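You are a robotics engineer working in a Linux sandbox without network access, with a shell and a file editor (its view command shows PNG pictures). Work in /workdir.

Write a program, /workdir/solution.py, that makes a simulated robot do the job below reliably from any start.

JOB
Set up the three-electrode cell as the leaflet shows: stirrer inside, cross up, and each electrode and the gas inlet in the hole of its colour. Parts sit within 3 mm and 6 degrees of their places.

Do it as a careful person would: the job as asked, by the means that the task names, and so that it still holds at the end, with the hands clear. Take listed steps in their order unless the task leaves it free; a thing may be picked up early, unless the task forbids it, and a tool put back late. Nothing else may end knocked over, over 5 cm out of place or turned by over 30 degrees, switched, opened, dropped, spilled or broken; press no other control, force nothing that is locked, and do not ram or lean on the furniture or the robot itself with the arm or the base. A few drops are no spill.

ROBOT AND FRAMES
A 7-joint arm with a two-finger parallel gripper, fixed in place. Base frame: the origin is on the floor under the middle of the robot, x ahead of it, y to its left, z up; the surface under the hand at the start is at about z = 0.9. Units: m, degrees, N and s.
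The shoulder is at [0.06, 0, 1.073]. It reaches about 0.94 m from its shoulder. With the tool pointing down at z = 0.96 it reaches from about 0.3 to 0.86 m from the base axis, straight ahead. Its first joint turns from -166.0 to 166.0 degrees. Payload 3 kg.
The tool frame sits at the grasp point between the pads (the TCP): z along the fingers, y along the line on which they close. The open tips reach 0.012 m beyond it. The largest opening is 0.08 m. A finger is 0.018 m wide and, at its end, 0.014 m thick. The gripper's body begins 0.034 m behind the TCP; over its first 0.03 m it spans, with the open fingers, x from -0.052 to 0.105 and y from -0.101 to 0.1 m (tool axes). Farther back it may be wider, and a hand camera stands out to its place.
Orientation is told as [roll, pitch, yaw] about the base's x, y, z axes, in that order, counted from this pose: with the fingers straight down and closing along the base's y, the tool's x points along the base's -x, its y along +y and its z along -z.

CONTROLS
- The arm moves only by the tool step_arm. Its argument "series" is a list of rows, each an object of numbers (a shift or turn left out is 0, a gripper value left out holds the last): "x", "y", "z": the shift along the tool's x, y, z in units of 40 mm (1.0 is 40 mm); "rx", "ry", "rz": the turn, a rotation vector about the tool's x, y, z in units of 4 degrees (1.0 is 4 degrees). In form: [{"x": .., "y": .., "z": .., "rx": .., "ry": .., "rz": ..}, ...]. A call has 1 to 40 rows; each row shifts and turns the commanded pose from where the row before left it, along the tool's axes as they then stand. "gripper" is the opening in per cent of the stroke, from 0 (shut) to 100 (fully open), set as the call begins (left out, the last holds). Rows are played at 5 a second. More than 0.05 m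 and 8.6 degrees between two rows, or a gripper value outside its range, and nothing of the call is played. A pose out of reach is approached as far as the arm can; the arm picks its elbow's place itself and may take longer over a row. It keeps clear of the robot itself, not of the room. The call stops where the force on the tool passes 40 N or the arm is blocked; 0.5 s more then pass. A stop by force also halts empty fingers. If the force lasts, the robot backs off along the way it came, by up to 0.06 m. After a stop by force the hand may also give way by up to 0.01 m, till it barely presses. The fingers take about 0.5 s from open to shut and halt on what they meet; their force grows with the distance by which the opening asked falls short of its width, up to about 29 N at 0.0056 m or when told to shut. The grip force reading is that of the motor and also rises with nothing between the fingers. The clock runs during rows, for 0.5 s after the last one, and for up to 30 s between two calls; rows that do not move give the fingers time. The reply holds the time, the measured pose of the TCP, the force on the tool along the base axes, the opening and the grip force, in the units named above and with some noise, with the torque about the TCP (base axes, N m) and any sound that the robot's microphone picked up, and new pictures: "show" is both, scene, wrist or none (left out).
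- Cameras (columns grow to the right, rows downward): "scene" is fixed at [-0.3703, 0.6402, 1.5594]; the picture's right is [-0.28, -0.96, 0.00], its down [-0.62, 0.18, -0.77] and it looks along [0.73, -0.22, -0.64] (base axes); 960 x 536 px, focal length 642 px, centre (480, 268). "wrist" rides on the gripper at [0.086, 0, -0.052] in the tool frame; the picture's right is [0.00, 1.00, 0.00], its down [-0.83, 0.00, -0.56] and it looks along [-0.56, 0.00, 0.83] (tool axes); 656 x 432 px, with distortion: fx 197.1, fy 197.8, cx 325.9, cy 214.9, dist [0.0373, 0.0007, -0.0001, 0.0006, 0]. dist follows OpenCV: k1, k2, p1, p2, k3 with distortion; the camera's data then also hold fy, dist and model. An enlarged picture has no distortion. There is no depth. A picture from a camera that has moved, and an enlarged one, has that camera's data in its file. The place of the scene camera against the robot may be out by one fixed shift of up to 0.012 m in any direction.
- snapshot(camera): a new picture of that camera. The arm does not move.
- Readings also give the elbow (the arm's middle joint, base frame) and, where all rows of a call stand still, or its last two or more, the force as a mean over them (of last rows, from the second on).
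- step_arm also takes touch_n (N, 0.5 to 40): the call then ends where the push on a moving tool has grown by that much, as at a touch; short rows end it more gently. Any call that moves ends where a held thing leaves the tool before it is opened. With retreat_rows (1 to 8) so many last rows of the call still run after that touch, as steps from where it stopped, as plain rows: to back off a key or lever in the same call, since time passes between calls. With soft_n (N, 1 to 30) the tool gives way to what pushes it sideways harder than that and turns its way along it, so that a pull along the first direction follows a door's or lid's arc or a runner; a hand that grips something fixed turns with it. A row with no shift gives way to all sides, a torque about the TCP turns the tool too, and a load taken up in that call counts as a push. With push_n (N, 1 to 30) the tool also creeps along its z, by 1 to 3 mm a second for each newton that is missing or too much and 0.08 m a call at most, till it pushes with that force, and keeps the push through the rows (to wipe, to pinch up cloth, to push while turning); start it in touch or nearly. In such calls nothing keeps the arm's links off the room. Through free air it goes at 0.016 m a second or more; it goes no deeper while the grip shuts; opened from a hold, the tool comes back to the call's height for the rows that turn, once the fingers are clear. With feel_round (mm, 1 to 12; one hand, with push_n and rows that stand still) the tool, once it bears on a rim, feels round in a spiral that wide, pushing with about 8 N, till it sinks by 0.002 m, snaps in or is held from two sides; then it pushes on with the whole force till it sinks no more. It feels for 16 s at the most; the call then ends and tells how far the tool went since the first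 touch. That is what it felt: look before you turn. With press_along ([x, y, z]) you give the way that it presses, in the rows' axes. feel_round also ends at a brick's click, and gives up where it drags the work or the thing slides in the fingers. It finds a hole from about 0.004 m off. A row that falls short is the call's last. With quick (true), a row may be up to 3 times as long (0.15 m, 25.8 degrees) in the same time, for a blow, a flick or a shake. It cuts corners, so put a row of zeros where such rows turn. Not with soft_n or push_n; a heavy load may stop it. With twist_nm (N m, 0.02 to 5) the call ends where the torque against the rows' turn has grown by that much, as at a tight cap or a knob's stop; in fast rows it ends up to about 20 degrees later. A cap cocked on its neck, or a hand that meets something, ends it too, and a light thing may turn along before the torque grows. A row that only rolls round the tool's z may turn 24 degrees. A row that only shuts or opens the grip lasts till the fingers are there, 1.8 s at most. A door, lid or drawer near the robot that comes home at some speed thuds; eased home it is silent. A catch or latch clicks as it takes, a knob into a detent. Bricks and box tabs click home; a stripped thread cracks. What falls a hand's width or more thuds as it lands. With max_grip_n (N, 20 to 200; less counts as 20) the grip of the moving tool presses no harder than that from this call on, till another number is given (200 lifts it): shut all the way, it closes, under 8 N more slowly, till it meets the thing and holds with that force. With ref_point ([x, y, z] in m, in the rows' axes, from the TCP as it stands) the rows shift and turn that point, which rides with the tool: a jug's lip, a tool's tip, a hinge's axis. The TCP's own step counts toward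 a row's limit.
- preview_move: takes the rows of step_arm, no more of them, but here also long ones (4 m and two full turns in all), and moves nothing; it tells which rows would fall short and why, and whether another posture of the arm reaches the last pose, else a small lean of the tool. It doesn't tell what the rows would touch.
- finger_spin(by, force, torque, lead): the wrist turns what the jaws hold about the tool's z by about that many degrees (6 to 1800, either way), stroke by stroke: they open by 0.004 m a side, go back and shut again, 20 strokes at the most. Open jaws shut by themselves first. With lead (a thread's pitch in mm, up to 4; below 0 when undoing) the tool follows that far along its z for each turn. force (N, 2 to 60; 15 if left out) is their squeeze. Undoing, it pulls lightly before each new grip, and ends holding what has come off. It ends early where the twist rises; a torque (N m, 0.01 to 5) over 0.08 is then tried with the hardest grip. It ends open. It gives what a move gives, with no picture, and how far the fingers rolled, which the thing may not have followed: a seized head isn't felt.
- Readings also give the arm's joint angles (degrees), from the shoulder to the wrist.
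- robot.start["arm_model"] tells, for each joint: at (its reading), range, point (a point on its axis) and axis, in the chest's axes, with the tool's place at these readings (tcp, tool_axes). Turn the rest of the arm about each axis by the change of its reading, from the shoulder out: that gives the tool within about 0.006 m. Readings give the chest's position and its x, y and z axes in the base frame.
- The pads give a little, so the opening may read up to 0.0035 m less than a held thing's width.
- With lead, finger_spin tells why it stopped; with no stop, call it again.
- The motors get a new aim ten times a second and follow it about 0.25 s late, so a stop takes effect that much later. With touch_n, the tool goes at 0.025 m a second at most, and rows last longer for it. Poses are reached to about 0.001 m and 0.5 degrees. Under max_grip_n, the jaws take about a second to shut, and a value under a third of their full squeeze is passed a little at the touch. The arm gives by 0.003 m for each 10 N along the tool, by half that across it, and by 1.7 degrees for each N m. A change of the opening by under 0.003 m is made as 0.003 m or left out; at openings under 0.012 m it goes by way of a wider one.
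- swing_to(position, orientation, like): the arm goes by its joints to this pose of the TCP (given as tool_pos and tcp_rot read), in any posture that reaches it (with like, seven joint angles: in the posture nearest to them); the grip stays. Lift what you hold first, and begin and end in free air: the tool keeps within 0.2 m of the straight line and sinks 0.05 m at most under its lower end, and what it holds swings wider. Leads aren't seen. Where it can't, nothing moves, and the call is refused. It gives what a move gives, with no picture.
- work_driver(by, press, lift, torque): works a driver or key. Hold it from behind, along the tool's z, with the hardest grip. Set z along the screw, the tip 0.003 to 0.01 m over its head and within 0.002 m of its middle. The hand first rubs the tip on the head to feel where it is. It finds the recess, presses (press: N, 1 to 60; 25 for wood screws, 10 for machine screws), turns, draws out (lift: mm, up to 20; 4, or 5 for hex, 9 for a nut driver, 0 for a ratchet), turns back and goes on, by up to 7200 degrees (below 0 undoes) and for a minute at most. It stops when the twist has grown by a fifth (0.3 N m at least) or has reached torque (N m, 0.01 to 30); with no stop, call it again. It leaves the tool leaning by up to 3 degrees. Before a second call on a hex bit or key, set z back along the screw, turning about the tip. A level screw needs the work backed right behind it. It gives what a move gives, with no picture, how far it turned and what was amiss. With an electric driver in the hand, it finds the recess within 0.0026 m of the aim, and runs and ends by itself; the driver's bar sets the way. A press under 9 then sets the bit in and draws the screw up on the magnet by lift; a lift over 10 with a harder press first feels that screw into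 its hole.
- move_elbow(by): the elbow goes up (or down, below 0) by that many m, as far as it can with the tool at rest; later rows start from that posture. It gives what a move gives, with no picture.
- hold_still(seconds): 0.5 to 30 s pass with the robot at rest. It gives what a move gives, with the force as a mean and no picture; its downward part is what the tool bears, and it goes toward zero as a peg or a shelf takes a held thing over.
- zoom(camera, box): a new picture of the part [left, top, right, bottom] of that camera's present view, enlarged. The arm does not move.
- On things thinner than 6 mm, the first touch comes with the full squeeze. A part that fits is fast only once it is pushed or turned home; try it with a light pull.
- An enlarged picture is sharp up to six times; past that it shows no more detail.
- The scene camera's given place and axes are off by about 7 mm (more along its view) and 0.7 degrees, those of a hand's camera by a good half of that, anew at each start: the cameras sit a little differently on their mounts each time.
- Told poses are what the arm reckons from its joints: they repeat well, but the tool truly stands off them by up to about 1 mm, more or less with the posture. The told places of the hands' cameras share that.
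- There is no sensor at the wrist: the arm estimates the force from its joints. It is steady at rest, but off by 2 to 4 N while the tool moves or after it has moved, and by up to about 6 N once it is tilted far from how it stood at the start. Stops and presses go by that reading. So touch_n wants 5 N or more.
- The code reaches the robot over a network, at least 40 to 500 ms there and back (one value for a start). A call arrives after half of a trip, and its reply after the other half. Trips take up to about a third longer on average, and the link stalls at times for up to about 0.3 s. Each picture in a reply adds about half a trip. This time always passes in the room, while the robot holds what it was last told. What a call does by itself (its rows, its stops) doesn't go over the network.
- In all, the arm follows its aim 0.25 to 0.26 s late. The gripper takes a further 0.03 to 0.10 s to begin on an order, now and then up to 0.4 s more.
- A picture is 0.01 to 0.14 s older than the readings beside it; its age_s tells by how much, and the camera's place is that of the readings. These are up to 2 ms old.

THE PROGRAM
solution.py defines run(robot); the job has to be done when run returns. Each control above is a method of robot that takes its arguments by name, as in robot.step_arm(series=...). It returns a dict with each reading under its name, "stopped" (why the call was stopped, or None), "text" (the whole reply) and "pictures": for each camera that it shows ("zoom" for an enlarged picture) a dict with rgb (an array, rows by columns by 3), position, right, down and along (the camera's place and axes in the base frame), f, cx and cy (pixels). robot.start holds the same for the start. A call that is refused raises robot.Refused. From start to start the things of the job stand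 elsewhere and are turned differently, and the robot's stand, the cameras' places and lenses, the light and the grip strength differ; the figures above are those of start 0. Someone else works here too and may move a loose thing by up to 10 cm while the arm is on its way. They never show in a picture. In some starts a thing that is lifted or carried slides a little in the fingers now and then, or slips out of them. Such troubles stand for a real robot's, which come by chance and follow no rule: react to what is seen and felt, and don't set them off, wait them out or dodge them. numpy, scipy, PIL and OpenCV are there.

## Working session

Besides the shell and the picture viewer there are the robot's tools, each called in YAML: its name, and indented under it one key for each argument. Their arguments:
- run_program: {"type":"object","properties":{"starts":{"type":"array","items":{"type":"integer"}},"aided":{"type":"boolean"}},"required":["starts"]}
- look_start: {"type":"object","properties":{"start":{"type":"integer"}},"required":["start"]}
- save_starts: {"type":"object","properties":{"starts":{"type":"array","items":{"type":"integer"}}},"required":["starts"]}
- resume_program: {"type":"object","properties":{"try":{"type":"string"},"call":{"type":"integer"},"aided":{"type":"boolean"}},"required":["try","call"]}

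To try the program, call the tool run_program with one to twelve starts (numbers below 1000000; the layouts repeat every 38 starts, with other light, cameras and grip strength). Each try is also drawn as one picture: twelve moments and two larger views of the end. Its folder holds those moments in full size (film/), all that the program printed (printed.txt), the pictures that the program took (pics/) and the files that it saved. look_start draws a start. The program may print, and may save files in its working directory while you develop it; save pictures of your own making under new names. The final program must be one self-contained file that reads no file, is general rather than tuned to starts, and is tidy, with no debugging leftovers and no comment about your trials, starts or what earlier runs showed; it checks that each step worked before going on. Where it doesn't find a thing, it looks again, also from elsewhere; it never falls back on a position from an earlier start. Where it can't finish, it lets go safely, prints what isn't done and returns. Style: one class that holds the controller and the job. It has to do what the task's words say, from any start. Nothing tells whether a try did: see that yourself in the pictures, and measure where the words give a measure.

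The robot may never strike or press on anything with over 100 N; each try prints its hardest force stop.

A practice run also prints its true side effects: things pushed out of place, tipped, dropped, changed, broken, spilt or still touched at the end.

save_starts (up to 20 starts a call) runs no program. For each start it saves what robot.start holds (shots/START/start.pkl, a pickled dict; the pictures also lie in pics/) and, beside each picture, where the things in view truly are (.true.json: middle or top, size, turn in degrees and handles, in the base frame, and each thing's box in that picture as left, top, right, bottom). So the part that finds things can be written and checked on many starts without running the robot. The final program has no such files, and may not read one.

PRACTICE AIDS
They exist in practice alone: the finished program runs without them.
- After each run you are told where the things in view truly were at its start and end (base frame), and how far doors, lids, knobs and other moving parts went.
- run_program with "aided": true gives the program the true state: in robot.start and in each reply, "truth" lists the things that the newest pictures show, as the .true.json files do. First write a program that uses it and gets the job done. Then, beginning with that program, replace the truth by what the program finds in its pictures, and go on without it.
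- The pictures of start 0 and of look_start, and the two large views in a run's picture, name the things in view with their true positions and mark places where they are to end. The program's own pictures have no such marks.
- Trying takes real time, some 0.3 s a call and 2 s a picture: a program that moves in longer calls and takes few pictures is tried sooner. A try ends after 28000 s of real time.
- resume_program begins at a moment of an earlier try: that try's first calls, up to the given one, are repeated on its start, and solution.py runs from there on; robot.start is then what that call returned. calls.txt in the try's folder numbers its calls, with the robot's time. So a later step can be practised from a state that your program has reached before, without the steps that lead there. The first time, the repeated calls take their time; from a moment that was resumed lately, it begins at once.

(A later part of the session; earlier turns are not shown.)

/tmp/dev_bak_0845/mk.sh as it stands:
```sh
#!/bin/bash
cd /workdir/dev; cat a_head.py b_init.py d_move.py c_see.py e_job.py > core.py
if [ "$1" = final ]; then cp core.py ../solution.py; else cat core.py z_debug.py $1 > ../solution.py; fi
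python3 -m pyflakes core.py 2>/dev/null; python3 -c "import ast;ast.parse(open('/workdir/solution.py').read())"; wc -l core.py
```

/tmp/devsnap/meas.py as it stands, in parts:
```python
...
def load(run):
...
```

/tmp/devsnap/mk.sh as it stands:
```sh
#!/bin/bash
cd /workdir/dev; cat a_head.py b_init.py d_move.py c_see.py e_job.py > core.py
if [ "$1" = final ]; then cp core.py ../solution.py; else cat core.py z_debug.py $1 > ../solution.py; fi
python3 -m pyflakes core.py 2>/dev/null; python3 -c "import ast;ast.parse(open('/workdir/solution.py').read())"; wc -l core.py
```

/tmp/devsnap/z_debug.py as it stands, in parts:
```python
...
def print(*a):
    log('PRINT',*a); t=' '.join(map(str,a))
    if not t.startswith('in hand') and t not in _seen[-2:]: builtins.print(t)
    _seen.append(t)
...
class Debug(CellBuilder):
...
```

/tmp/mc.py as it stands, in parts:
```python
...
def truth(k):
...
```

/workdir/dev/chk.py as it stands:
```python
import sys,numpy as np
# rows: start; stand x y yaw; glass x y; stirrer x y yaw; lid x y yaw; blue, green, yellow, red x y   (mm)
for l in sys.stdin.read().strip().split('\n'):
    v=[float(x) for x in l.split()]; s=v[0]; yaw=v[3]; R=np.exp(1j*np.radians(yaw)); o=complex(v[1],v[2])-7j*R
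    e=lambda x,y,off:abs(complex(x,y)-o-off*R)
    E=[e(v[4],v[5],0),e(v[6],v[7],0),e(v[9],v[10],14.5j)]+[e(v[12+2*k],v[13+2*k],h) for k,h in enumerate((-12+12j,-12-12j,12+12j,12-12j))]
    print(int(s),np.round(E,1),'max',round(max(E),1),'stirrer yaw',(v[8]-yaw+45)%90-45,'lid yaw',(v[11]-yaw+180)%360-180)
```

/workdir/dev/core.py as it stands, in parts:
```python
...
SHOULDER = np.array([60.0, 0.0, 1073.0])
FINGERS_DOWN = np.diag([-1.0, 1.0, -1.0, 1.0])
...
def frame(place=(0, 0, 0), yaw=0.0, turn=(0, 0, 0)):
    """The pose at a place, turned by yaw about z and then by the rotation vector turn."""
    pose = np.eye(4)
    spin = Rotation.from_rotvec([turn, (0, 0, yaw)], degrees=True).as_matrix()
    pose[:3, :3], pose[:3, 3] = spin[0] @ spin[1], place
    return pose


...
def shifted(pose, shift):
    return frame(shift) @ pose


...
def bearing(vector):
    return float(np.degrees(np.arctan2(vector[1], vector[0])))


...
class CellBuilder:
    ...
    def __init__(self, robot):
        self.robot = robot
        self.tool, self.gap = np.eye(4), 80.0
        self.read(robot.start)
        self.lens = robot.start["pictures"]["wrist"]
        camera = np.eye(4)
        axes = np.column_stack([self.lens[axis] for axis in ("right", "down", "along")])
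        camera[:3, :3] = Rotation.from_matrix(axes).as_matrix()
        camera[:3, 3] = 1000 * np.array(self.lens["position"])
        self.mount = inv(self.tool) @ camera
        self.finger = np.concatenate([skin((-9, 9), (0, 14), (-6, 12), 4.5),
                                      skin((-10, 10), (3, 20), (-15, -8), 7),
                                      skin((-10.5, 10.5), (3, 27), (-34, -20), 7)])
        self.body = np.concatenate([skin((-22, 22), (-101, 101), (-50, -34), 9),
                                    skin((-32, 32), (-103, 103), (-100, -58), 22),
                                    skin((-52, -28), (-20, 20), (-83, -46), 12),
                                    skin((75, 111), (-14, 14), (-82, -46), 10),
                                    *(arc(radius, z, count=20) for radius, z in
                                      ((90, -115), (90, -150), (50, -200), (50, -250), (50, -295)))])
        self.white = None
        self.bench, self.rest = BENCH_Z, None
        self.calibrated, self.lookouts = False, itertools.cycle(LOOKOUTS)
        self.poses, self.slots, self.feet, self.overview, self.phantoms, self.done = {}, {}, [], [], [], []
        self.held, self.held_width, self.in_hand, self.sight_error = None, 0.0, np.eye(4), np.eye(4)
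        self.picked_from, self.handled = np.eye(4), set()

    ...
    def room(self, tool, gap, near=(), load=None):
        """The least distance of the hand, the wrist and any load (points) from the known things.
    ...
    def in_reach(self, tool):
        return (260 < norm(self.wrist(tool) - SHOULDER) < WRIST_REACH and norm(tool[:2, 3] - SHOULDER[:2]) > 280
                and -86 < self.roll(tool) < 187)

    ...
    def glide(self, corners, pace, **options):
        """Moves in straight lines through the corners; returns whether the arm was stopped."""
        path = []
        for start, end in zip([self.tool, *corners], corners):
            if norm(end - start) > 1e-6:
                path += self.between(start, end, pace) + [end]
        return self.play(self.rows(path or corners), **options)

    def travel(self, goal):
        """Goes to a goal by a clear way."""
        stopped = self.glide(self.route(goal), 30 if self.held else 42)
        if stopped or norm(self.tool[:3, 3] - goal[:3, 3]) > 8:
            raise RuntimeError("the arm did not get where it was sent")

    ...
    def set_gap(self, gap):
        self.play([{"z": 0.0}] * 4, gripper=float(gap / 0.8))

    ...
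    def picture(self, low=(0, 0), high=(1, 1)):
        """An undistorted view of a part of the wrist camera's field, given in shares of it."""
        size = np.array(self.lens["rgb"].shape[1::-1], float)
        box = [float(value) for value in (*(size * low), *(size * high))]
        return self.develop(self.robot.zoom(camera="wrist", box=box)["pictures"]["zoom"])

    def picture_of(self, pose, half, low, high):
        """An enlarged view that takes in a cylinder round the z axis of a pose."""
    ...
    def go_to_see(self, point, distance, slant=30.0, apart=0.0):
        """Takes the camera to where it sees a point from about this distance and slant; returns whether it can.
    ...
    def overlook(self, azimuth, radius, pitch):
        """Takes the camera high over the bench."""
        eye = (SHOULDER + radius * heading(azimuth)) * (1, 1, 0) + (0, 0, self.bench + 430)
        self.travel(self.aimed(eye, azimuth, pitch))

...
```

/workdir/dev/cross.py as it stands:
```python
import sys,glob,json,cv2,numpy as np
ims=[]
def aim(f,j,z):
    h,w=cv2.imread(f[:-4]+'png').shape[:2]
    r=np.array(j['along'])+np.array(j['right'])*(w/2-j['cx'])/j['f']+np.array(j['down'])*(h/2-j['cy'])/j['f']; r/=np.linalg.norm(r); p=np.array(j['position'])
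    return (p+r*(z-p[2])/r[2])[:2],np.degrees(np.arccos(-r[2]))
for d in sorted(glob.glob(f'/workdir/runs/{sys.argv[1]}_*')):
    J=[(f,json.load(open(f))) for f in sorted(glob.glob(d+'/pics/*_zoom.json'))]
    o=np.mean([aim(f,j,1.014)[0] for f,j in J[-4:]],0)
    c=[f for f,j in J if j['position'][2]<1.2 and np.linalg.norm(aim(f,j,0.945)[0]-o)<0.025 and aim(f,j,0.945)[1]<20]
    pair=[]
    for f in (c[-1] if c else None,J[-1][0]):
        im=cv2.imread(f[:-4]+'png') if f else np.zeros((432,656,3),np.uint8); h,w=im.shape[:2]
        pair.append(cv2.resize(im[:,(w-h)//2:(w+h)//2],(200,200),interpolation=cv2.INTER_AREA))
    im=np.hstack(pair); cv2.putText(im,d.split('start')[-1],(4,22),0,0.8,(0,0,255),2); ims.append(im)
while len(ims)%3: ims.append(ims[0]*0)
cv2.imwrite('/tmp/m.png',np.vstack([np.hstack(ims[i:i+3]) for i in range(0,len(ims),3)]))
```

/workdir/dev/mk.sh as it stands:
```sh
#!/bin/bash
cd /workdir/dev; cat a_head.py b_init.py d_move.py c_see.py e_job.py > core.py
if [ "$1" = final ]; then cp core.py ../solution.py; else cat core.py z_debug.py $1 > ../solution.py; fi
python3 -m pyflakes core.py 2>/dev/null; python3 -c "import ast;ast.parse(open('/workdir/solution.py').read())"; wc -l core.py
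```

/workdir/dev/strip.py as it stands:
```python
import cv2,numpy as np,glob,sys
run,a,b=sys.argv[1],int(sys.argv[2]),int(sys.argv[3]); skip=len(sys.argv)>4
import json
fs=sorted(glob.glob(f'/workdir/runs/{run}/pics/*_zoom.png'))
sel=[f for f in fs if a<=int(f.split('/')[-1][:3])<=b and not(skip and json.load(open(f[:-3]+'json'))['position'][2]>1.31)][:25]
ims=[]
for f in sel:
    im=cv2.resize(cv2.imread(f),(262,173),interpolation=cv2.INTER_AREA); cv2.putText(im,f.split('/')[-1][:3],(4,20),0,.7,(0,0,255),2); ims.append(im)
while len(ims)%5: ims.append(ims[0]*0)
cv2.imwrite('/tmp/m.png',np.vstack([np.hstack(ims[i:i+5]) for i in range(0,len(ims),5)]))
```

```bash
cd /workdir && python3 dev/chk.py <<'E'
608 325 544 -52 320 539 321 539 -142 332 549 -52 322 557 303 541 337 538 318 523
610 368 570 -116 362 573 362 572 -26 375 567 -115 377 579 355 589 367 557 345 567
612 256 539 19 258 532 258 532 -159 253 546 20 243 540 251 517 265 548 274 525
613 434 490 -74 428 488 428 487 106 442 492 -74 436 502 413 496 442 480 420 473
615 415 518 -103 408 520 409 519 167 422 517 -104 423 529 399 536 417 506 393 512
616 218 520 38 223 515 223 514 129 214 526 39 206 517 222 498 225 532 240 513
618 322 565 138 326 570 327 571 138 316 559 138 327 554 343 572 309 570 326 588
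619 409 535 -49 404 531 403 530 41 416 540 -49 406 547 388 532 421 529 403 513
621 397 510 75 404 508 404 508 -14 390 512 76 390 500 413 494 396 523 419 517
622 269 663 140 273 668 273 669 139 264 657 140 275 651 291 670 257 667 273 685
624 443 440 109 450 443 449 442 -71 436 438 110 442 427 465 435 434 450 457 458
E
python3 dev/cross.py 065; cp /tmp/m.png /tmp/m1.png; sed -n 60,130p runs/065_start611/calls.txt | tr '\n' ';'; python3 dev/strip.py 065_start611 60 200 s
```

```text
608 [0.9 1.7 1.2 0.6 0.8 0.8 0.6] max 1.7 stirrer yaw 0.0 lid yaw 0.0
610 [0.3 1.1 0.4 0.9 1.2 0.2 0.9] max 1.2 stirrer yaw 0.0 lid yaw 1.0
612 [0.5 0.5 0.6 0.2 0.2 0.8 0.5] max 0.8 stirrer yaw 2.0 lid yaw 1.0
613 [0.7 1.3 0.8 1.  0.6 0.2 1. ] max 1.3 stirrer yaw 0.0 lid yaw 0.0
615 [0.5 1.  0.8 0.6 2.  0.8 1.6] max 2.0 stirrer yaw 0.0 lid yaw -1.0
616 [0.9 0.8 0.6 0.7 1.8 0.9 1. ] max 1.8 stirrer yaw 1.0 lid yaw 1.0
618 [0.7 0.9 1.1 0.9 1.1 1.  0.9] max 1.1 stirrer yaw 0.0 lid yaw 0.0
619 [0.7 0.8 1.3 1.1 1.3 0.4 0.7] max 1.3 stirrer yaw 0.0 lid yaw 0.0
621 [0.3 0.3 0.3 1.  0.9 0.7 0.6] max 1.0 stirrer yaw 1.0 lid yaw 1.0
622 [0.6 0.8 0.3 0.5 0.6 0.4 1. ] max 1.0 stirrer yaw -1.0 lid yaw 0.0
624 [0.8 0.7 0.5 0.2 0.2 0.5 0.5] max 0.8 stirrer yaw 0.0 lid yaw 1.0
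60 115.5 s step_arm;61 117.6 s step_arm;62 119.3 s step_arm;63 125.8 s step_arm;64 127.5 s step_arm;65 134.0 s step_arm;66 135.4 s step_arm;67 138.9 s step_arm;68 140.8 s step_arm;69 143.1 s step_arm;70 145.2 s step_arm;71 145.6 s zoom;72 146.2 s zoom;73 146.8 s zoom;74 147.4 s zoom;75 163.2 s step_arm;76 165.2 s step_arm;77 165.6 s zoom;78 167.7 s step_arm;79 170.0 s step_arm;80 177.4 s step_arm;81 177.8 s zoom;82 178.4 s zoom;83 179.0 s zoom;84 179.6 s zoom;85 189.5 s step_arm;86 189.9 s zoom;87 190.5 s zoom;88 191.1 s zoom;89 191.7 s zoom;90 202.7 s step_arm;91 203.1 s zoom;92 203.7 s zoom;93 204.3 s zoom;94 204.9 s zoom;95 215.4 s step_arm;96 215.8 s zoom;97 216.3 s zoom;98 216.9 s zoom;99 217.6 s zoom;100 228.0 s step_arm;101 229.7 s step_arm;102 230.1 s zoom;103 232.2 s step_arm;104 234.4 s step_arm;105 236.6 s step_arm;106 237.0 s zoom;107 237.6 s zoom;108 238.2 s zoom;109 238.8 s zoom;110 249.8 s step_arm;111 250.2 s zoom;112 250.8 s zoom;113 251.4 s zoom;114 252.0 s zoom;115 261.8 s step_arm;116 262.2 s zoom;117 262.8 s zoom;118 263.4 s zoom;119 264.0 s zoom;120 273.8 s step_arm;121 274.2 s zoom;122 274.8 s zoom;123 275.4 s zoom;124 276.0 s zoom;125 289.1 s step_arm;126 290.8 s step_arm;127 291.1 s zoom;128 293.1 s step_arm;129 295.4 s step_arm;130 302.1 s step_arm;
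```

View /tmp/m1.png

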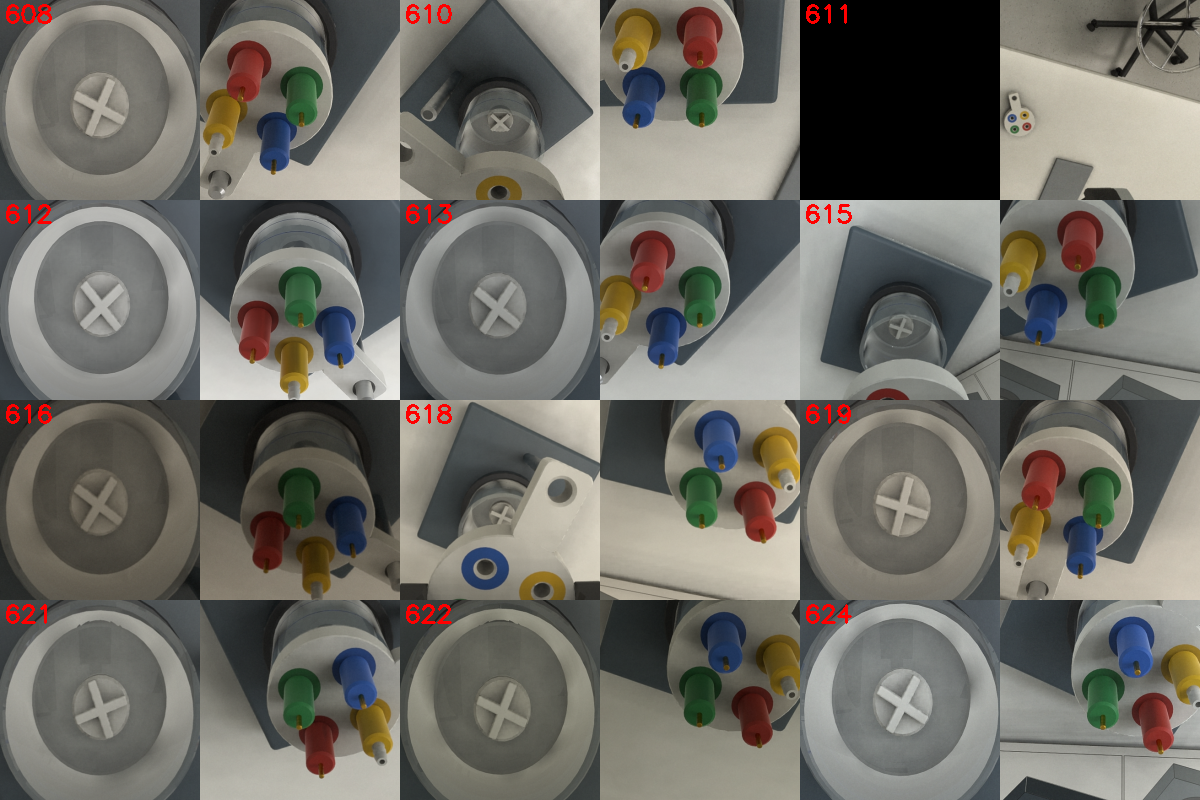

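View /tmp/m.png

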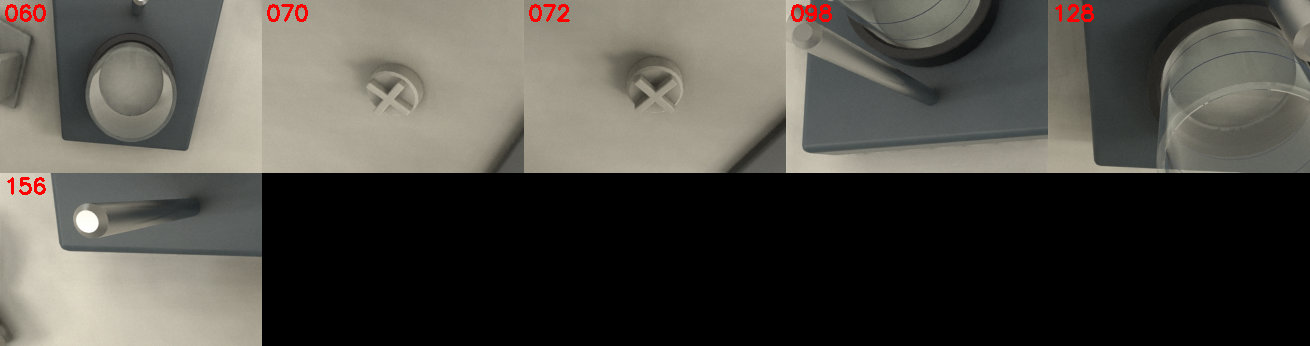

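View /workdir/runs/065_start611/film.png

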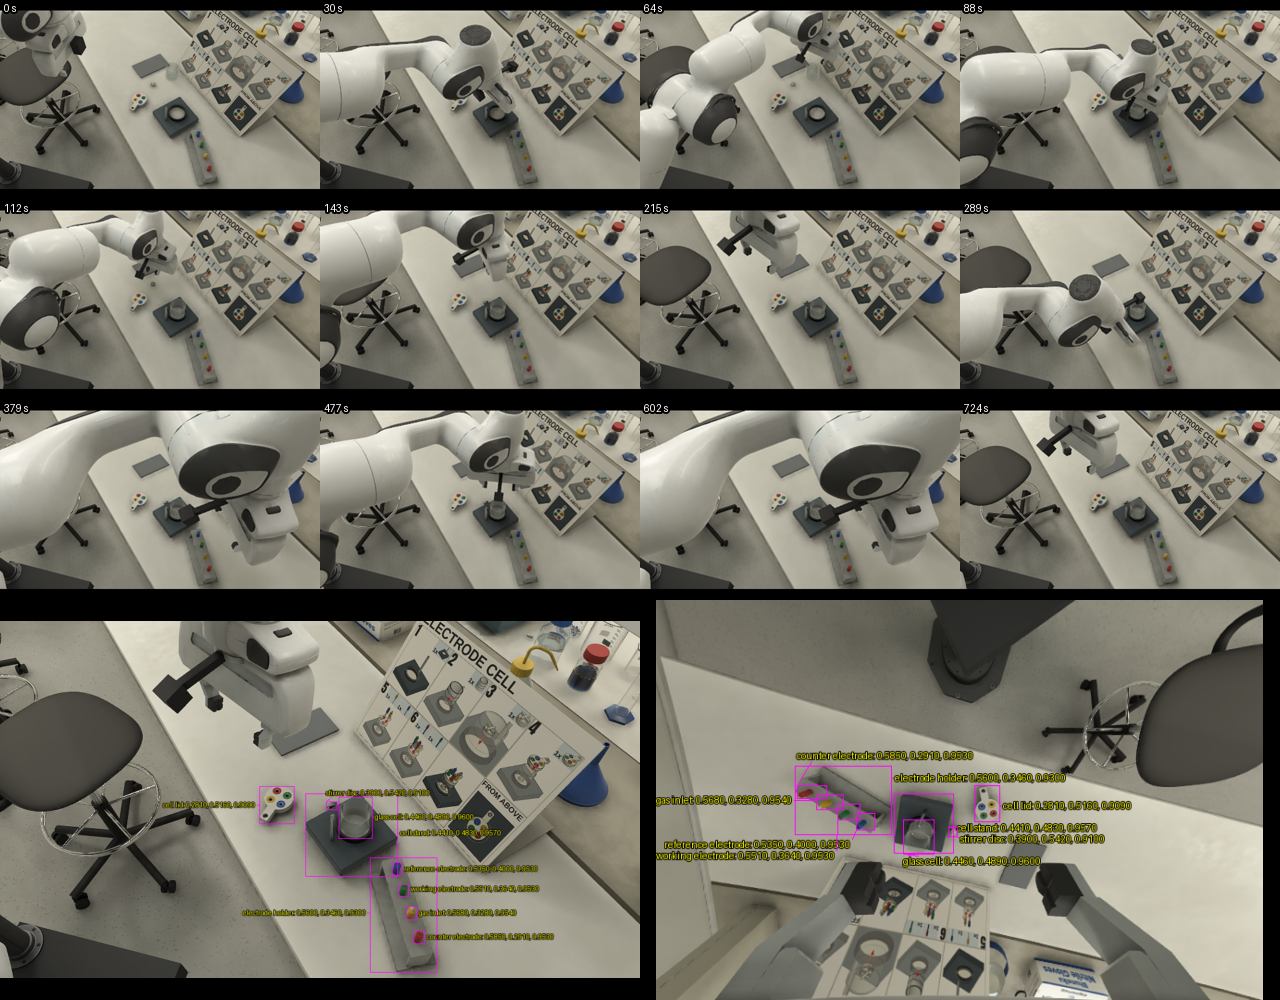

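```bash
cd /workdir && python3 - <<'E'
import glob,json,cv2,numpy as np
d='/workdir/runs/065_start611'
P=np.array([.390,.542,.910]); ims=[]
for f in sorted(glob.glob(d+'/pics/*_zoom.json')):
    n=int(f.split('/')[-1][:3])
    if n<85: continue
    j=json.load(open(f)); r=P-j['position']; z=r@j['along']
    if z<=0: continue
    u=j['f']*(r@j['right'])/z+j['cx']; v=j['f']*(r@j['down'])/z+j['cy']
    im=cv2.imread(f[:-4]+'png'); h,w=im.shape[:2]; s=j['f']*0.035/z
    if 10<u<w-10 and 10<v<h-10:
        t=cv2.resize(cv2.getRectSubPix(im,(int(2*s),int(2*s)),(u,v)),(240,240),interpolation=cv2.INTER_CUBIC); cv2.putText(t,f'{n} d{int(1000*np.linalg.norm(r))}',(4,22),0,0.7,(0,0,255),2); ims.append((np.linalg.norm(r),t))
print(len(ims))
ims=[t for _,t in sorted(ims,key=lambda a:a[0])][:15]
while len(ims)%5: ims.append(ims[0]*0)
cv2.imwrite('/tmp/m.png',np.vstack([np.hstack(ims[i:i+5]) for i in range(0,len(ims),5)]))
E
sed -n 48,70p runs/065_start611/calls.txt; cat dev/peek.py; cat dev/z_debug.py
```

```text
59
48 98.9 s step_arm
49 99.3 s zoom
50 99.9 s zoom
51 100.5 s zoom
52 101.1 s zoom
53 105.1 s step_arm
54 107.0 s step_arm
55 107.4 s zoom
56 109.2 s step_arm
57 109.6 s zoom
58 112.0 s step_arm
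59 113.5 s step_arm
60 115.5 s step_arm
61 117.6 s step_arm
62 119.3 s step_arm
63 125.8 s step_arm
64 127.5 s step_arm
65 134.0 s step_arm
66 135.4 s step_arm
67 138.9 s step_arm
68 140.8 s step_arm
69 143.1 s step_arm
70 145.2 s step_arm
import numpy as np
def run(robot):
    s=robot.start
    print(s['tool_pos'],s['tcp_rot'],s['force'],s['grip_width'])
    r=robot.step_arm(series=[{'z':0.0}],show='both')
    for t in r.get('truth',[]):
        if t['name'] in('cell stand','glass cell','stirrer disc','cell lid'): print(t['name'],np.round(np.array(t['centre'])*1000,1),t['yaw'],t['tilt'],t['foot_top_z'])


# ---- development only
import pickle, time, traceback, builtins
NAMES={'stand':'cell stand','glass':'glass cell','stirrer':'stirrer disc','lid':'cell lid','yellow':'gas inlet','blue':'reference electrode','red':'counter electrode','green':'working electrode','leaflet':'electrode cell leaflet','holder':'electrode holder'}
def true_pose(name,truth):
    t=truth[NAMES[name]]; c=np.array(t['centre'])*1000; z=t['foot_top_z'][0]*1000
    off={'stand':-7,'lid':-14.5,'leaflet':-96.5}.get(name,0)
    return frame((c[0],c[1],z+(46 if name in HOLES else 0)),t['yaw'])@frame((0,off,0))
def err(name,P,T,digits=1):
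    if P is None: return 'None'
    name=name.split()[-1]
    if NAMES[name] not in T: return '?'
    Q=true_pose(name,T); per=90 if name=='stirrer' else 360
    e=(P[:3,3]-Q[:3,3]); a=(bearing(P[:3,0])-bearing(Q[:3,0])+per/2)%per-per/2
    return ' '.join(f'{x:.{digits}f}' for x in e)+(f' a{a:.1f}' if name in('stand','lid','stirrer','leaflet') else '')+(f' lean {lean_of(P):.1f}/{T[NAMES[name]]["tilt"]}' if name!='leaflet' else '')
LOG=[]
def log(*a):
    LOG.append(' '.join(str(x) for x in a))
_seen=[]
def print(*a):
    log('PRINT',*a); t=' '.join(map(str,a))
    if not t.startswith('in hand') and t not in _seen[-2:]: builtins.print(t)
    _seen.append(t)
class Spy:
    def __init__(s,r): s.r=r; s.start=r.start; s.Refused=r.Refused; s.n=0; s.truth={t['name']:t for t in r.start.get('truth',[])}; s.t=0; s.cur=None; s.since={}; s.seen={}; s.last=r.start
    def __getattr__(s,k):
        f=getattr(s.r,k)
        def g(**kw):
            s.n+=1; r=f(**kw); s.last=r; s.t=r.get('t',s.t)
            for t in r.get('truth',[]):
                o=s.truth.get(t['name'])
                if o and t['name']!=NAMES.get(s.cur) and norm(np.subtract(o['centre'],t['centre']))>0.004 and s.seen.get(t['name'],99)>=s.since.get(t['name'],0): print('MOVED',t['name'],f't{s.seen.get(t["name"],0):.0f}-{s.t:.0f} cur',s.cur,(1000*np.subtract(t['centre'],o['centre'])).round(),t['yaw']-o['yaw'],t['tilt'])
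                s.truth[t['name']]=t; s.seen[t['name']]=s.t
            if k=='step_arm':
                extra=[l for l in r['text'].split('\n') if l and not l.startswith(('t:','tool_pos','tcp_rot','force','ft_','grip_w','finger_f','joint','elbow','chest'))]
                log(f'  #{s.n} t{r["t"]:.0f} rows {len(kw["series"])}',{a:b for a,b in kw.items() if a!='series'} or '',np.round(np.array(r['tool_pos'])*1000,1),r['tcp_rot'],'F',r['force'],'w',r['grip_width'],r['finger_force'],' | '.join(extra)[:260])
            return r
        return g
class Debug(CellBuilder):
    views=[]; depth=0; fits=[]
    def develop(s,shot):
        v=super().develop(shot); v['n']=s.robot.n
        s.views.append(dict(n=s.robot.n,shot={k:x for k,x in shot.items() if k!='rgb'},tool=s.tool.copy(),gap=s.gap,truth=dict(s.robot.truth),mount=s.mount.copy(),held=s.held,in_hand=s.in_hand,poses=dict(s.poses),white=s.white,bench=s.bench))
        return v
    def glide(s,corners,pace,**o):
        r=super().glide(corners,pace,**o); e=inv(s.tool)@corners[-1]; LOG[-1]+=f' err {e[:3,3].round(1)} {turn_of(e).round(1)}'; return r
    def fit(s,name,pose,views,*a,**k):
        r=super().fit(name,pose,views,*a,**k)
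        if not s.depth and not (name=="stand" and len(views)>2 and r[1]<0.3):
            log('fit',name,[v['n'] for v in views],f'share {r[1]:.2f} moved',(r[0]-pose)[:3,3].round(1),'ERR',err(name,r[0],s.robot.truth))
            s.fits.append((name,[v['n'] for v in views],r[0],r[2],r[1]))
        return r
    def best_fit(s,name,cands):
        s.depth+=1; r=super().best_fit(name,cands); s.depth-=1; ns=sorted({v['n'] for v,_ in cands})
        log('spot',name,ns,len(cands),'ERR',err(name,r,s.robot.truth))
        if r is not None and len(ns)==1: s.fits.append((name,ns,r,s.mount,0))
        return r
    def see_in_hand(s):
        s.depth+=1
        try: r=super().see_in_hand()
        finally: s.depth-=1
        b=s.sight_error@s.in_hand; nm='held '+s.held if s.held in HOLES else s.held
        if s.held=='stirrer': log('stirrer prior ERR',err(s.held,s.tool@s.in_hand,s.robot.truth)); return r
        s.fits.append((nm,[s.robot.n],s.tool@r,s.mount,0))
        log('see',s.held,s.robot.n,(middle_of(s.held,r)-middle_of(s.held,b)).round(1),turn_of(r@inv(b)).round(1),'prior ERR',err(s.held,s.tool@s.in_hand,s.robot.truth)); return r
    def hover_over(s,name,aside):
        r=super().hover_over(name,aside)
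        if r is None: return r
        t=s.poses[name]@r[0]
        if not aside: log('grip',name,'r',round(norm(t[:2,3]-SHOULDER[:2])),'roll',round(s.roll(t)),'slant',round(180-lean_of(r[0])),r[1],r[2] is None,'room',round(s.room(t,r[1],(name,'holder')),1))
        return r
    def put_down(s):
        print('relay',s.held); return super().put_down()
    def insert(s,place):
        r=super().insert(place)
        if not r: print('not in',s.held)
        return r
    def play(s,rows,**o):
        if 'feel_round' in o: print('feel',s.held)
        return super().play(rows,**o)
    def find_leaflet(s,*a):
        r=super().find_leaflet(*a); log('leaflet',r,err('leaflet',s.poses.get('leaflet'),s.robot.truth)); return r
    def calibrate(s):
        m=s.mount.copy(); super().calibrate(); d=inv(m)@s.mount; log('mount',d[:3,3].round(1),turn_of(d).round(2),'bench',round(s.bench,2))
    def measure_in_hand(s,*a,**k):
        b=s.in_hand.copy(); r=super().measure_in_hand(*a,**k); (print if norm((s.in_hand-b)[:3:2,3])>0 else lambda *a:0)('in hand',s.held,s.in_hand[:3,3].round(1),'change',(s.in_hand-b)[:3,3].round(1),turn_of(s.in_hand@inv(b)).round(1)); return r
    def draw(s,pose,press,place):
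        print('draw',s.robot.cur,(place-pose)[:2,3].round(1),turn_of(inv(place)@pose)[2].round(),'slant',round(180-lean_of(pose@press))); return super().draw(pose,press,place)
    def install(s,name):
        log('=====',name); s.robot.since[NAMES.get(s.robot.cur)]=s.robot.t+.1; s.robot.cur=name; return super().install(name)
def run(robot):
    spy=Spy(robot); c=Debug(spy); t=time.process_time()
    try: c.run()
    except Exception: print(traceback.format_exc()[-700:])
    if c.calibrated: c.picture()
    print('cpu',round(time.process_time()-t),'t',round(spy.t),'calls',spy.n)
    open('log.txt','w').write('\n'.join(LOG)+'\n'); pickle.dump((c.views,c.fits),open('views.pkl','wb'))
```

View /tmp/m.png

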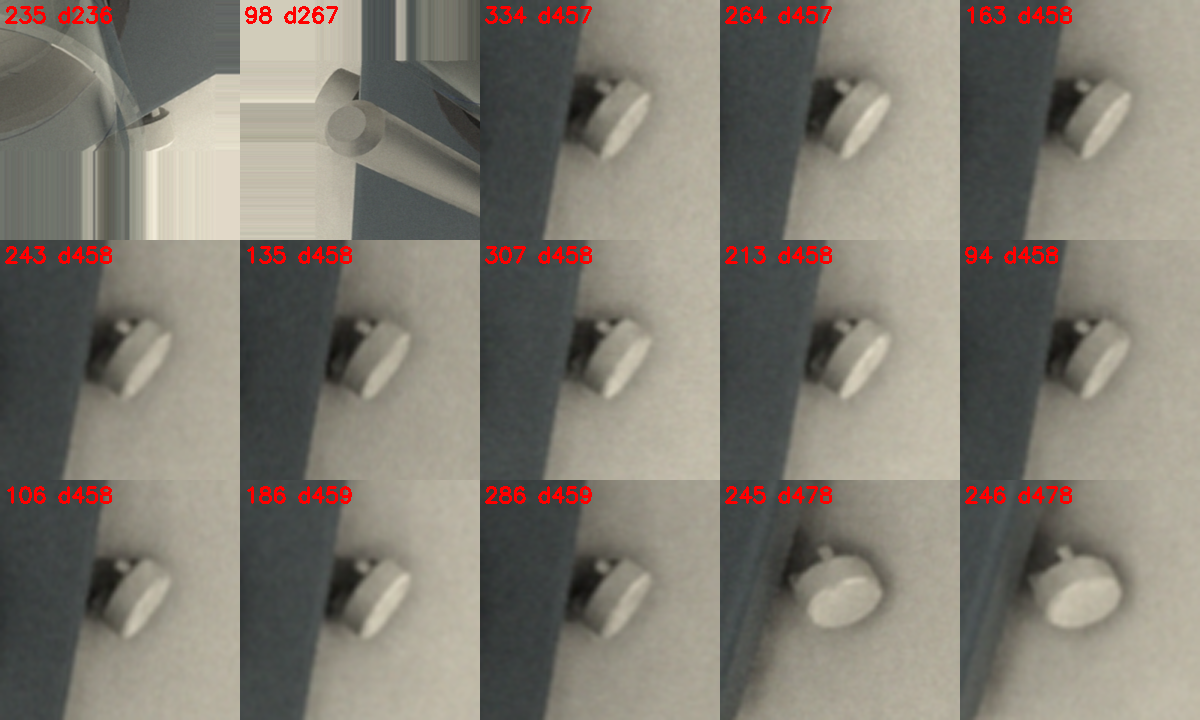

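```bash
cd /workdir && cat dev/off.py | head -60; ls dev dev/old; cat dev/x9.py; cat > solution.py <<'E'
import numpy as np
def run(robot):
    s=robot.start
    print(s['tool_pos'],s['tcp_rot'],s['force'],s['grip_width'])
    r=robot.step_arm(series=[{'z':0.0}],show='both')
    for t in r.get('truth',[]):
        if t['name'] in('stirrer disc',): print(t)
E
```

```text
import sys,types,time,os; sys.path.insert(0,'/workdir/dev')
import numpy as np, cv2, pickle, glob, json
os.system('cd /workdir/dev; cat a_head.py b_init.py d_move.py c_see.py e_job.py > core.py')
exec(compile(open('/workdir/dev/core.py').read(),'/workdir/dev/core.py','exec'))
_d=open('/workdir/dev/z_debug.py').read(); exec(_d[:_d.index('LOG=[]')])
from mont import mont
_rb=types.SimpleNamespace(start=pickle.load(open('/workdir/shots/0/start.pkl','rb')))
class Run:
    def __init__(s,run):
        s.dir=f'/workdir/runs/{run}'; s.meta,s.fits=pickle.load(open(s.dir+'/views.pkl','rb')); s.meta={m['n']:m for m in s.meta}
        s.c=CellBuilder(_rb); last=list(s.meta.values())[-1]; s.c.mount=last['mount']; s.c.white=last['white']; s.c.bench=last['bench']; s.cache={}
        s.files=dict(zip(s.meta,sorted(glob.glob(s.dir+'/pics/*_zoom.png'),key=lambda f:int(f.split('/')[-1].split('_')[0]))[-len(s.meta):]))
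        s.told=list(s.meta.values())[0]['mount']
    def view(s,n):
        m=s.meta[n]; c=s.c; c.tool=m['tool']; c.gap=m['gap']; c.poses=dict(m['poses']); c.held=m['held']; c.in_hand=m['in_hand']
        v=c.develop(dict(m['shot'],rgb=cv2.imread(s.files[n])[:,:,::-1])); v['n']=n; v['truth']=m['truth']; v['meta']=m
        return v
def overlay(c,v,name,pose,zoom=1,text=''):
    im=np.clip(v['rgb']*190,0,255).astype(np.uint8)[:,:,::-1].copy()
    im=cv2.resize(im,None,fx=zoom,fy=zoom,interpolation=cv2.INTER_CUBIC)
    if pose is not None:
        m,w=c.edges(v,name,pose,c.mount,1.6); uv=c.project(v,apply(pose,m[:,:3]))
        for u,a in zip(uv,m):
            ok=abs(a[7])<max(0.8,w/5) and a[8]
            cv2.circle(im,tuple((((u+.5)*zoom-.5)*16).astype(int).tolist()),20,(0,255,0) if ok else (255,0,255),-1,cv2.LINE_AA,4)
    cv2.putText(im,f"{v.get('n','')} {text}",(4,20),0,0.7,(0,0,255),2)
    return im
dev:
a_head.py
b_init.py
base.py
bundle.py
c_see.py
chk.py
core.py
cross.py
d_move.py
e1.py
e2.py
e3.py
e4.py
e5.py
e6.py
e7.py
e_job.py
ed.py
h1.py
lg.sh
m1.py
m2.py
m3.py
m4.py
m5.py
meas.py
mk.sh
mont.py
off.py
old
ov.py
p1.pkl
p2.pkl
p5.pkl
peek.py
plan.py
raw.py
seg.sh
strip.py
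x1.py
x2.py
x3.py
x4.py
x6.py
x7.py
x8.py
x9.py
z_debug.py
zm.sh

dev/old:
a_head.py
b_init.py
c_see.py
d_move.py
e_job.py
final_a.py
final_b.py
final_c.py
final_d.py
z_debug.py
_ins=Debug.insert
def _insert(s,place):
    if s.held=='lid' and not getattr(s,'once',0):
        s.once=1; a=int(abs(place[0,3])*1000)%4*90; print('mis-aim',a); place=place@frame(2.5*heading(a))
    return _ins(s,place)
Debug.insert=_insert
```

resume_program:
  try: "065_start611"
  call: 70
  aided: true

```text
start 611: the program ran to its end; ended at 147 s after 1 calls; force stops 0; side effects: none; picture: runs/066_start611/film.png
truly, at the start (base frame, m): cell stand middle [0.441, 0.483, 0.957], turned 136.0 degrees; glass cell middle [0.385, 0.692, 0.93], turned 33.0 degrees; stirrer disc middle [0.315, 0.626, 0.907], turned 122.0 degrees; cell lid middle [0.281, 0.516, 0.909], turned 165.0 degrees; reference electrode middle [0.535, 0.4, 0.953], turned -65.0 degrees; working electrode middle [0.551, 0.364, 0.953], turned -65.0 degrees; gas inlet middle [0.568, 0.328, 0.954], turned -65.0 degrees; counter electrode middle [0.585, 0.291, 0.953], turned -65.0 degrees; lid rest middle [0.278, 0.73, 0.903], turned -45.0 degrees
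truly, at the end (base frame, m): cell stand middle [0.441, 0.483, 0.957], turned 136.0 degrees; glass cell middle [0.446, 0.489, 0.96], turned 35.0 degrees; stirrer disc middle [0.39, 0.542, 0.91], turned -3.0 degrees; cell lid middle [0.281, 0.516, 0.909], turned 165.0 degrees; reference electrode middle [0.535, 0.4, 0.953], turned -65.0 degrees; working electrode middle [0.551, 0.364, 0.953], turned -65.0 degrees; gas inlet middle [0.568, 0.328, 0.954], turned -65.0 degrees; counter electrode middle [0.585, 0.291, 0.953], turned -65.0 degrees; electrode holder middle [0.56, 0.346, 0.93], turned -65.0 degrees; electrode cell leaflet middle [0.607, 0.678, 1.033], turned -45.0 degrees
[0.4052, 0.4418, 1.2794] [-0.1, 2.9, 51.9] [-1.4, -0.2, -0.8] 0.0239
{'name': 'stirrer disc', 'centre': [0.39, 0.542, 0.91], 'size': [0.022, 0.022, 0.013], 'yaw': -3.0, 'tilt': 120, 'foot_top_z': [0.894, 0.927]}
```

```bash
cd /workdir && cp dev/old/final_d.py solution.py; mkdir -p dev/old/src_d && cp dev/[a-e]_*.py dev/old/src_d/; cat dev/ed.py; grep -n "def " dev/c_see.py | head -50
```

```text
def rep(f,*pairs):
    p=f'/workdir/dev/{f}.py'; s=open(p).read()
    for a,b in zip(pairs[::2],pairs[1::2]):
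        assert s.count(a)==1,(s.count(a),a)
        s=s.replace(a,b)
    open(p,'w').write(s)
def swap(f,start,end,new):
    p=f'/workdir/dev/{f}.py'; s=open(p).read(); a=s.index(start); b=s.index(end,a+1) if end else len(s)
    open(p,'w').write(s[:a]+new+s[b:])
3:    def picture(self, low=(0, 0), high=(1, 1)):
9:    def picture_of(self, pose, half, low, high):
21:    def develop(self, shot):
37:    def eye(self, view):
40:    def project(self, view, points, mount=None):
45:    def top_view(self, view, z, middle, half, step=1.0):
60:    def outlines(name, eye):
64:        def sides(kind, radius, low, high):
70:        def through(points, radius, z):
114:    def edges(self, view, name, pose, mount, reach):
144:    def share(self, view, name, pose, mount, within=0.32):
150:    def fit(self, name, pose, views, spread, reach=4.0, pivot=None, mount_spread=(0,) * 6):
161:        def moved(state):
166:        def misses(state, marks):
190:    def peaks(score, middle, half, floor, apart):
200:    def blobs(self, view, z, middle, half, colour):
212:    def edge_match(self, view, z, middle, half, kernels):
224:    def guess_stand(self, view, z, middle, half):
239:    def guess_glass(self, view, z, middle, half):
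249:    def guess_lying_glass(self, view, z, middle, half):
269:    def guess_stirrer(self, view, z, middle, half):
286:    def guess_lid(self, view, z, middle, half):
299:    def guesses(self, name, view, z, lying, middle, half):
309:    def plausible(self, name, pose, view):
331:    def best_fit(self, name, candidates):
354:    def spot(self, name, views, levels, middle, half):
360:    def follow(self, name, views, half):
369:    def find_rest(self, views, middle):
383:    def find_leaflet(self, view, middle):
391:        def match(places, yaw):
```

```bash
cd /workdir && cat > dev/x10.py <<'E'
# test hook: drops the stirrer once, tilted, so that it tumbles
_pick=Debug.pick
def _drop(s,name,grip,opening):
    _pick(s,name,grip,opening)
    if name=='stirrer' and not getattr(s,'once',0):
        s.once=1; rng=np.random.default_rng(int(abs(s.tool[0,3])*1000)%100000)
        stand=s.poses['stand'][:3,3]; start=s.tool[:3,3].copy()
        for _ in range(300):
            p=start+(stand-start)*rng.uniform(0.1,0.8)+np.r_[rng.normal(0,25,2),0]; p[2]=s.bench+rng.uniform(75,125)
            t=frame(p,bearing(p-SHOULDER)+rng.uniform(-80,180))@frame(turn=(0,-rng.uniform(70,100)*rng.choice((1,-1)),0))@FINGERS_DOWN
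            if s.in_reach(t) and s.room(t,30)>12 and norm((p-stand)[:2])>62:
                try: s.travel(t)
                except RuntimeError as e:
                    if not s.held: raise
                    continue
                break
        s.held=None; s.set_gap(40); s.set_gap(40)
        s.glide([shifted(s.tool,(0,0,90))],20)
        raise RuntimeError('test drop')
Debug.pick=_drop
E
cat > dev/x11.py <<'E'
# data hook: after the drop, takes overviews and close views of the true place, then ends
class Done(BaseException): pass
_survey=Debug.survey
def _look(s,needed):
    if not getattr(s,'once',0): return _survey(s,needed)
    azimuth=bearing(s.poses['stand'][:3,3]-SHOULDER); s.set_gap(80)
    for aside,radius,pitch in ((0,480,3),(24,500,3),(8,400,15)):
        s.overlook(azimuth+aside,radius,pitch)
        [s.picture(corner,np.add(corner,0.4)) for corner in itertools.product((0.14,0.46),(0,0.28))]
    t=s.robot.truth['stirrer disc']; print('TRUE',t['centre'],t['yaw'],t['tilt']); p=1000*np.array(t['centre'])
    if t['tilt']>20:
        for dist,slant in ((170,30),(150,15),(150,45),(170,30)):
            if s.go_to_see(p,dist,slant,apart=70): s.picture_of(frame(p),30,-10,10)
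    raise Done
Debug.survey=_look
_run=Debug.run
def _r(s):
    try: _run(s)
    except Done: pass
Debug.run=_r
E
cat dev/x10.py dev/x11.py > dev/x12.py; dev/mk.sh x12.py
```

```text
1473 core.py
```

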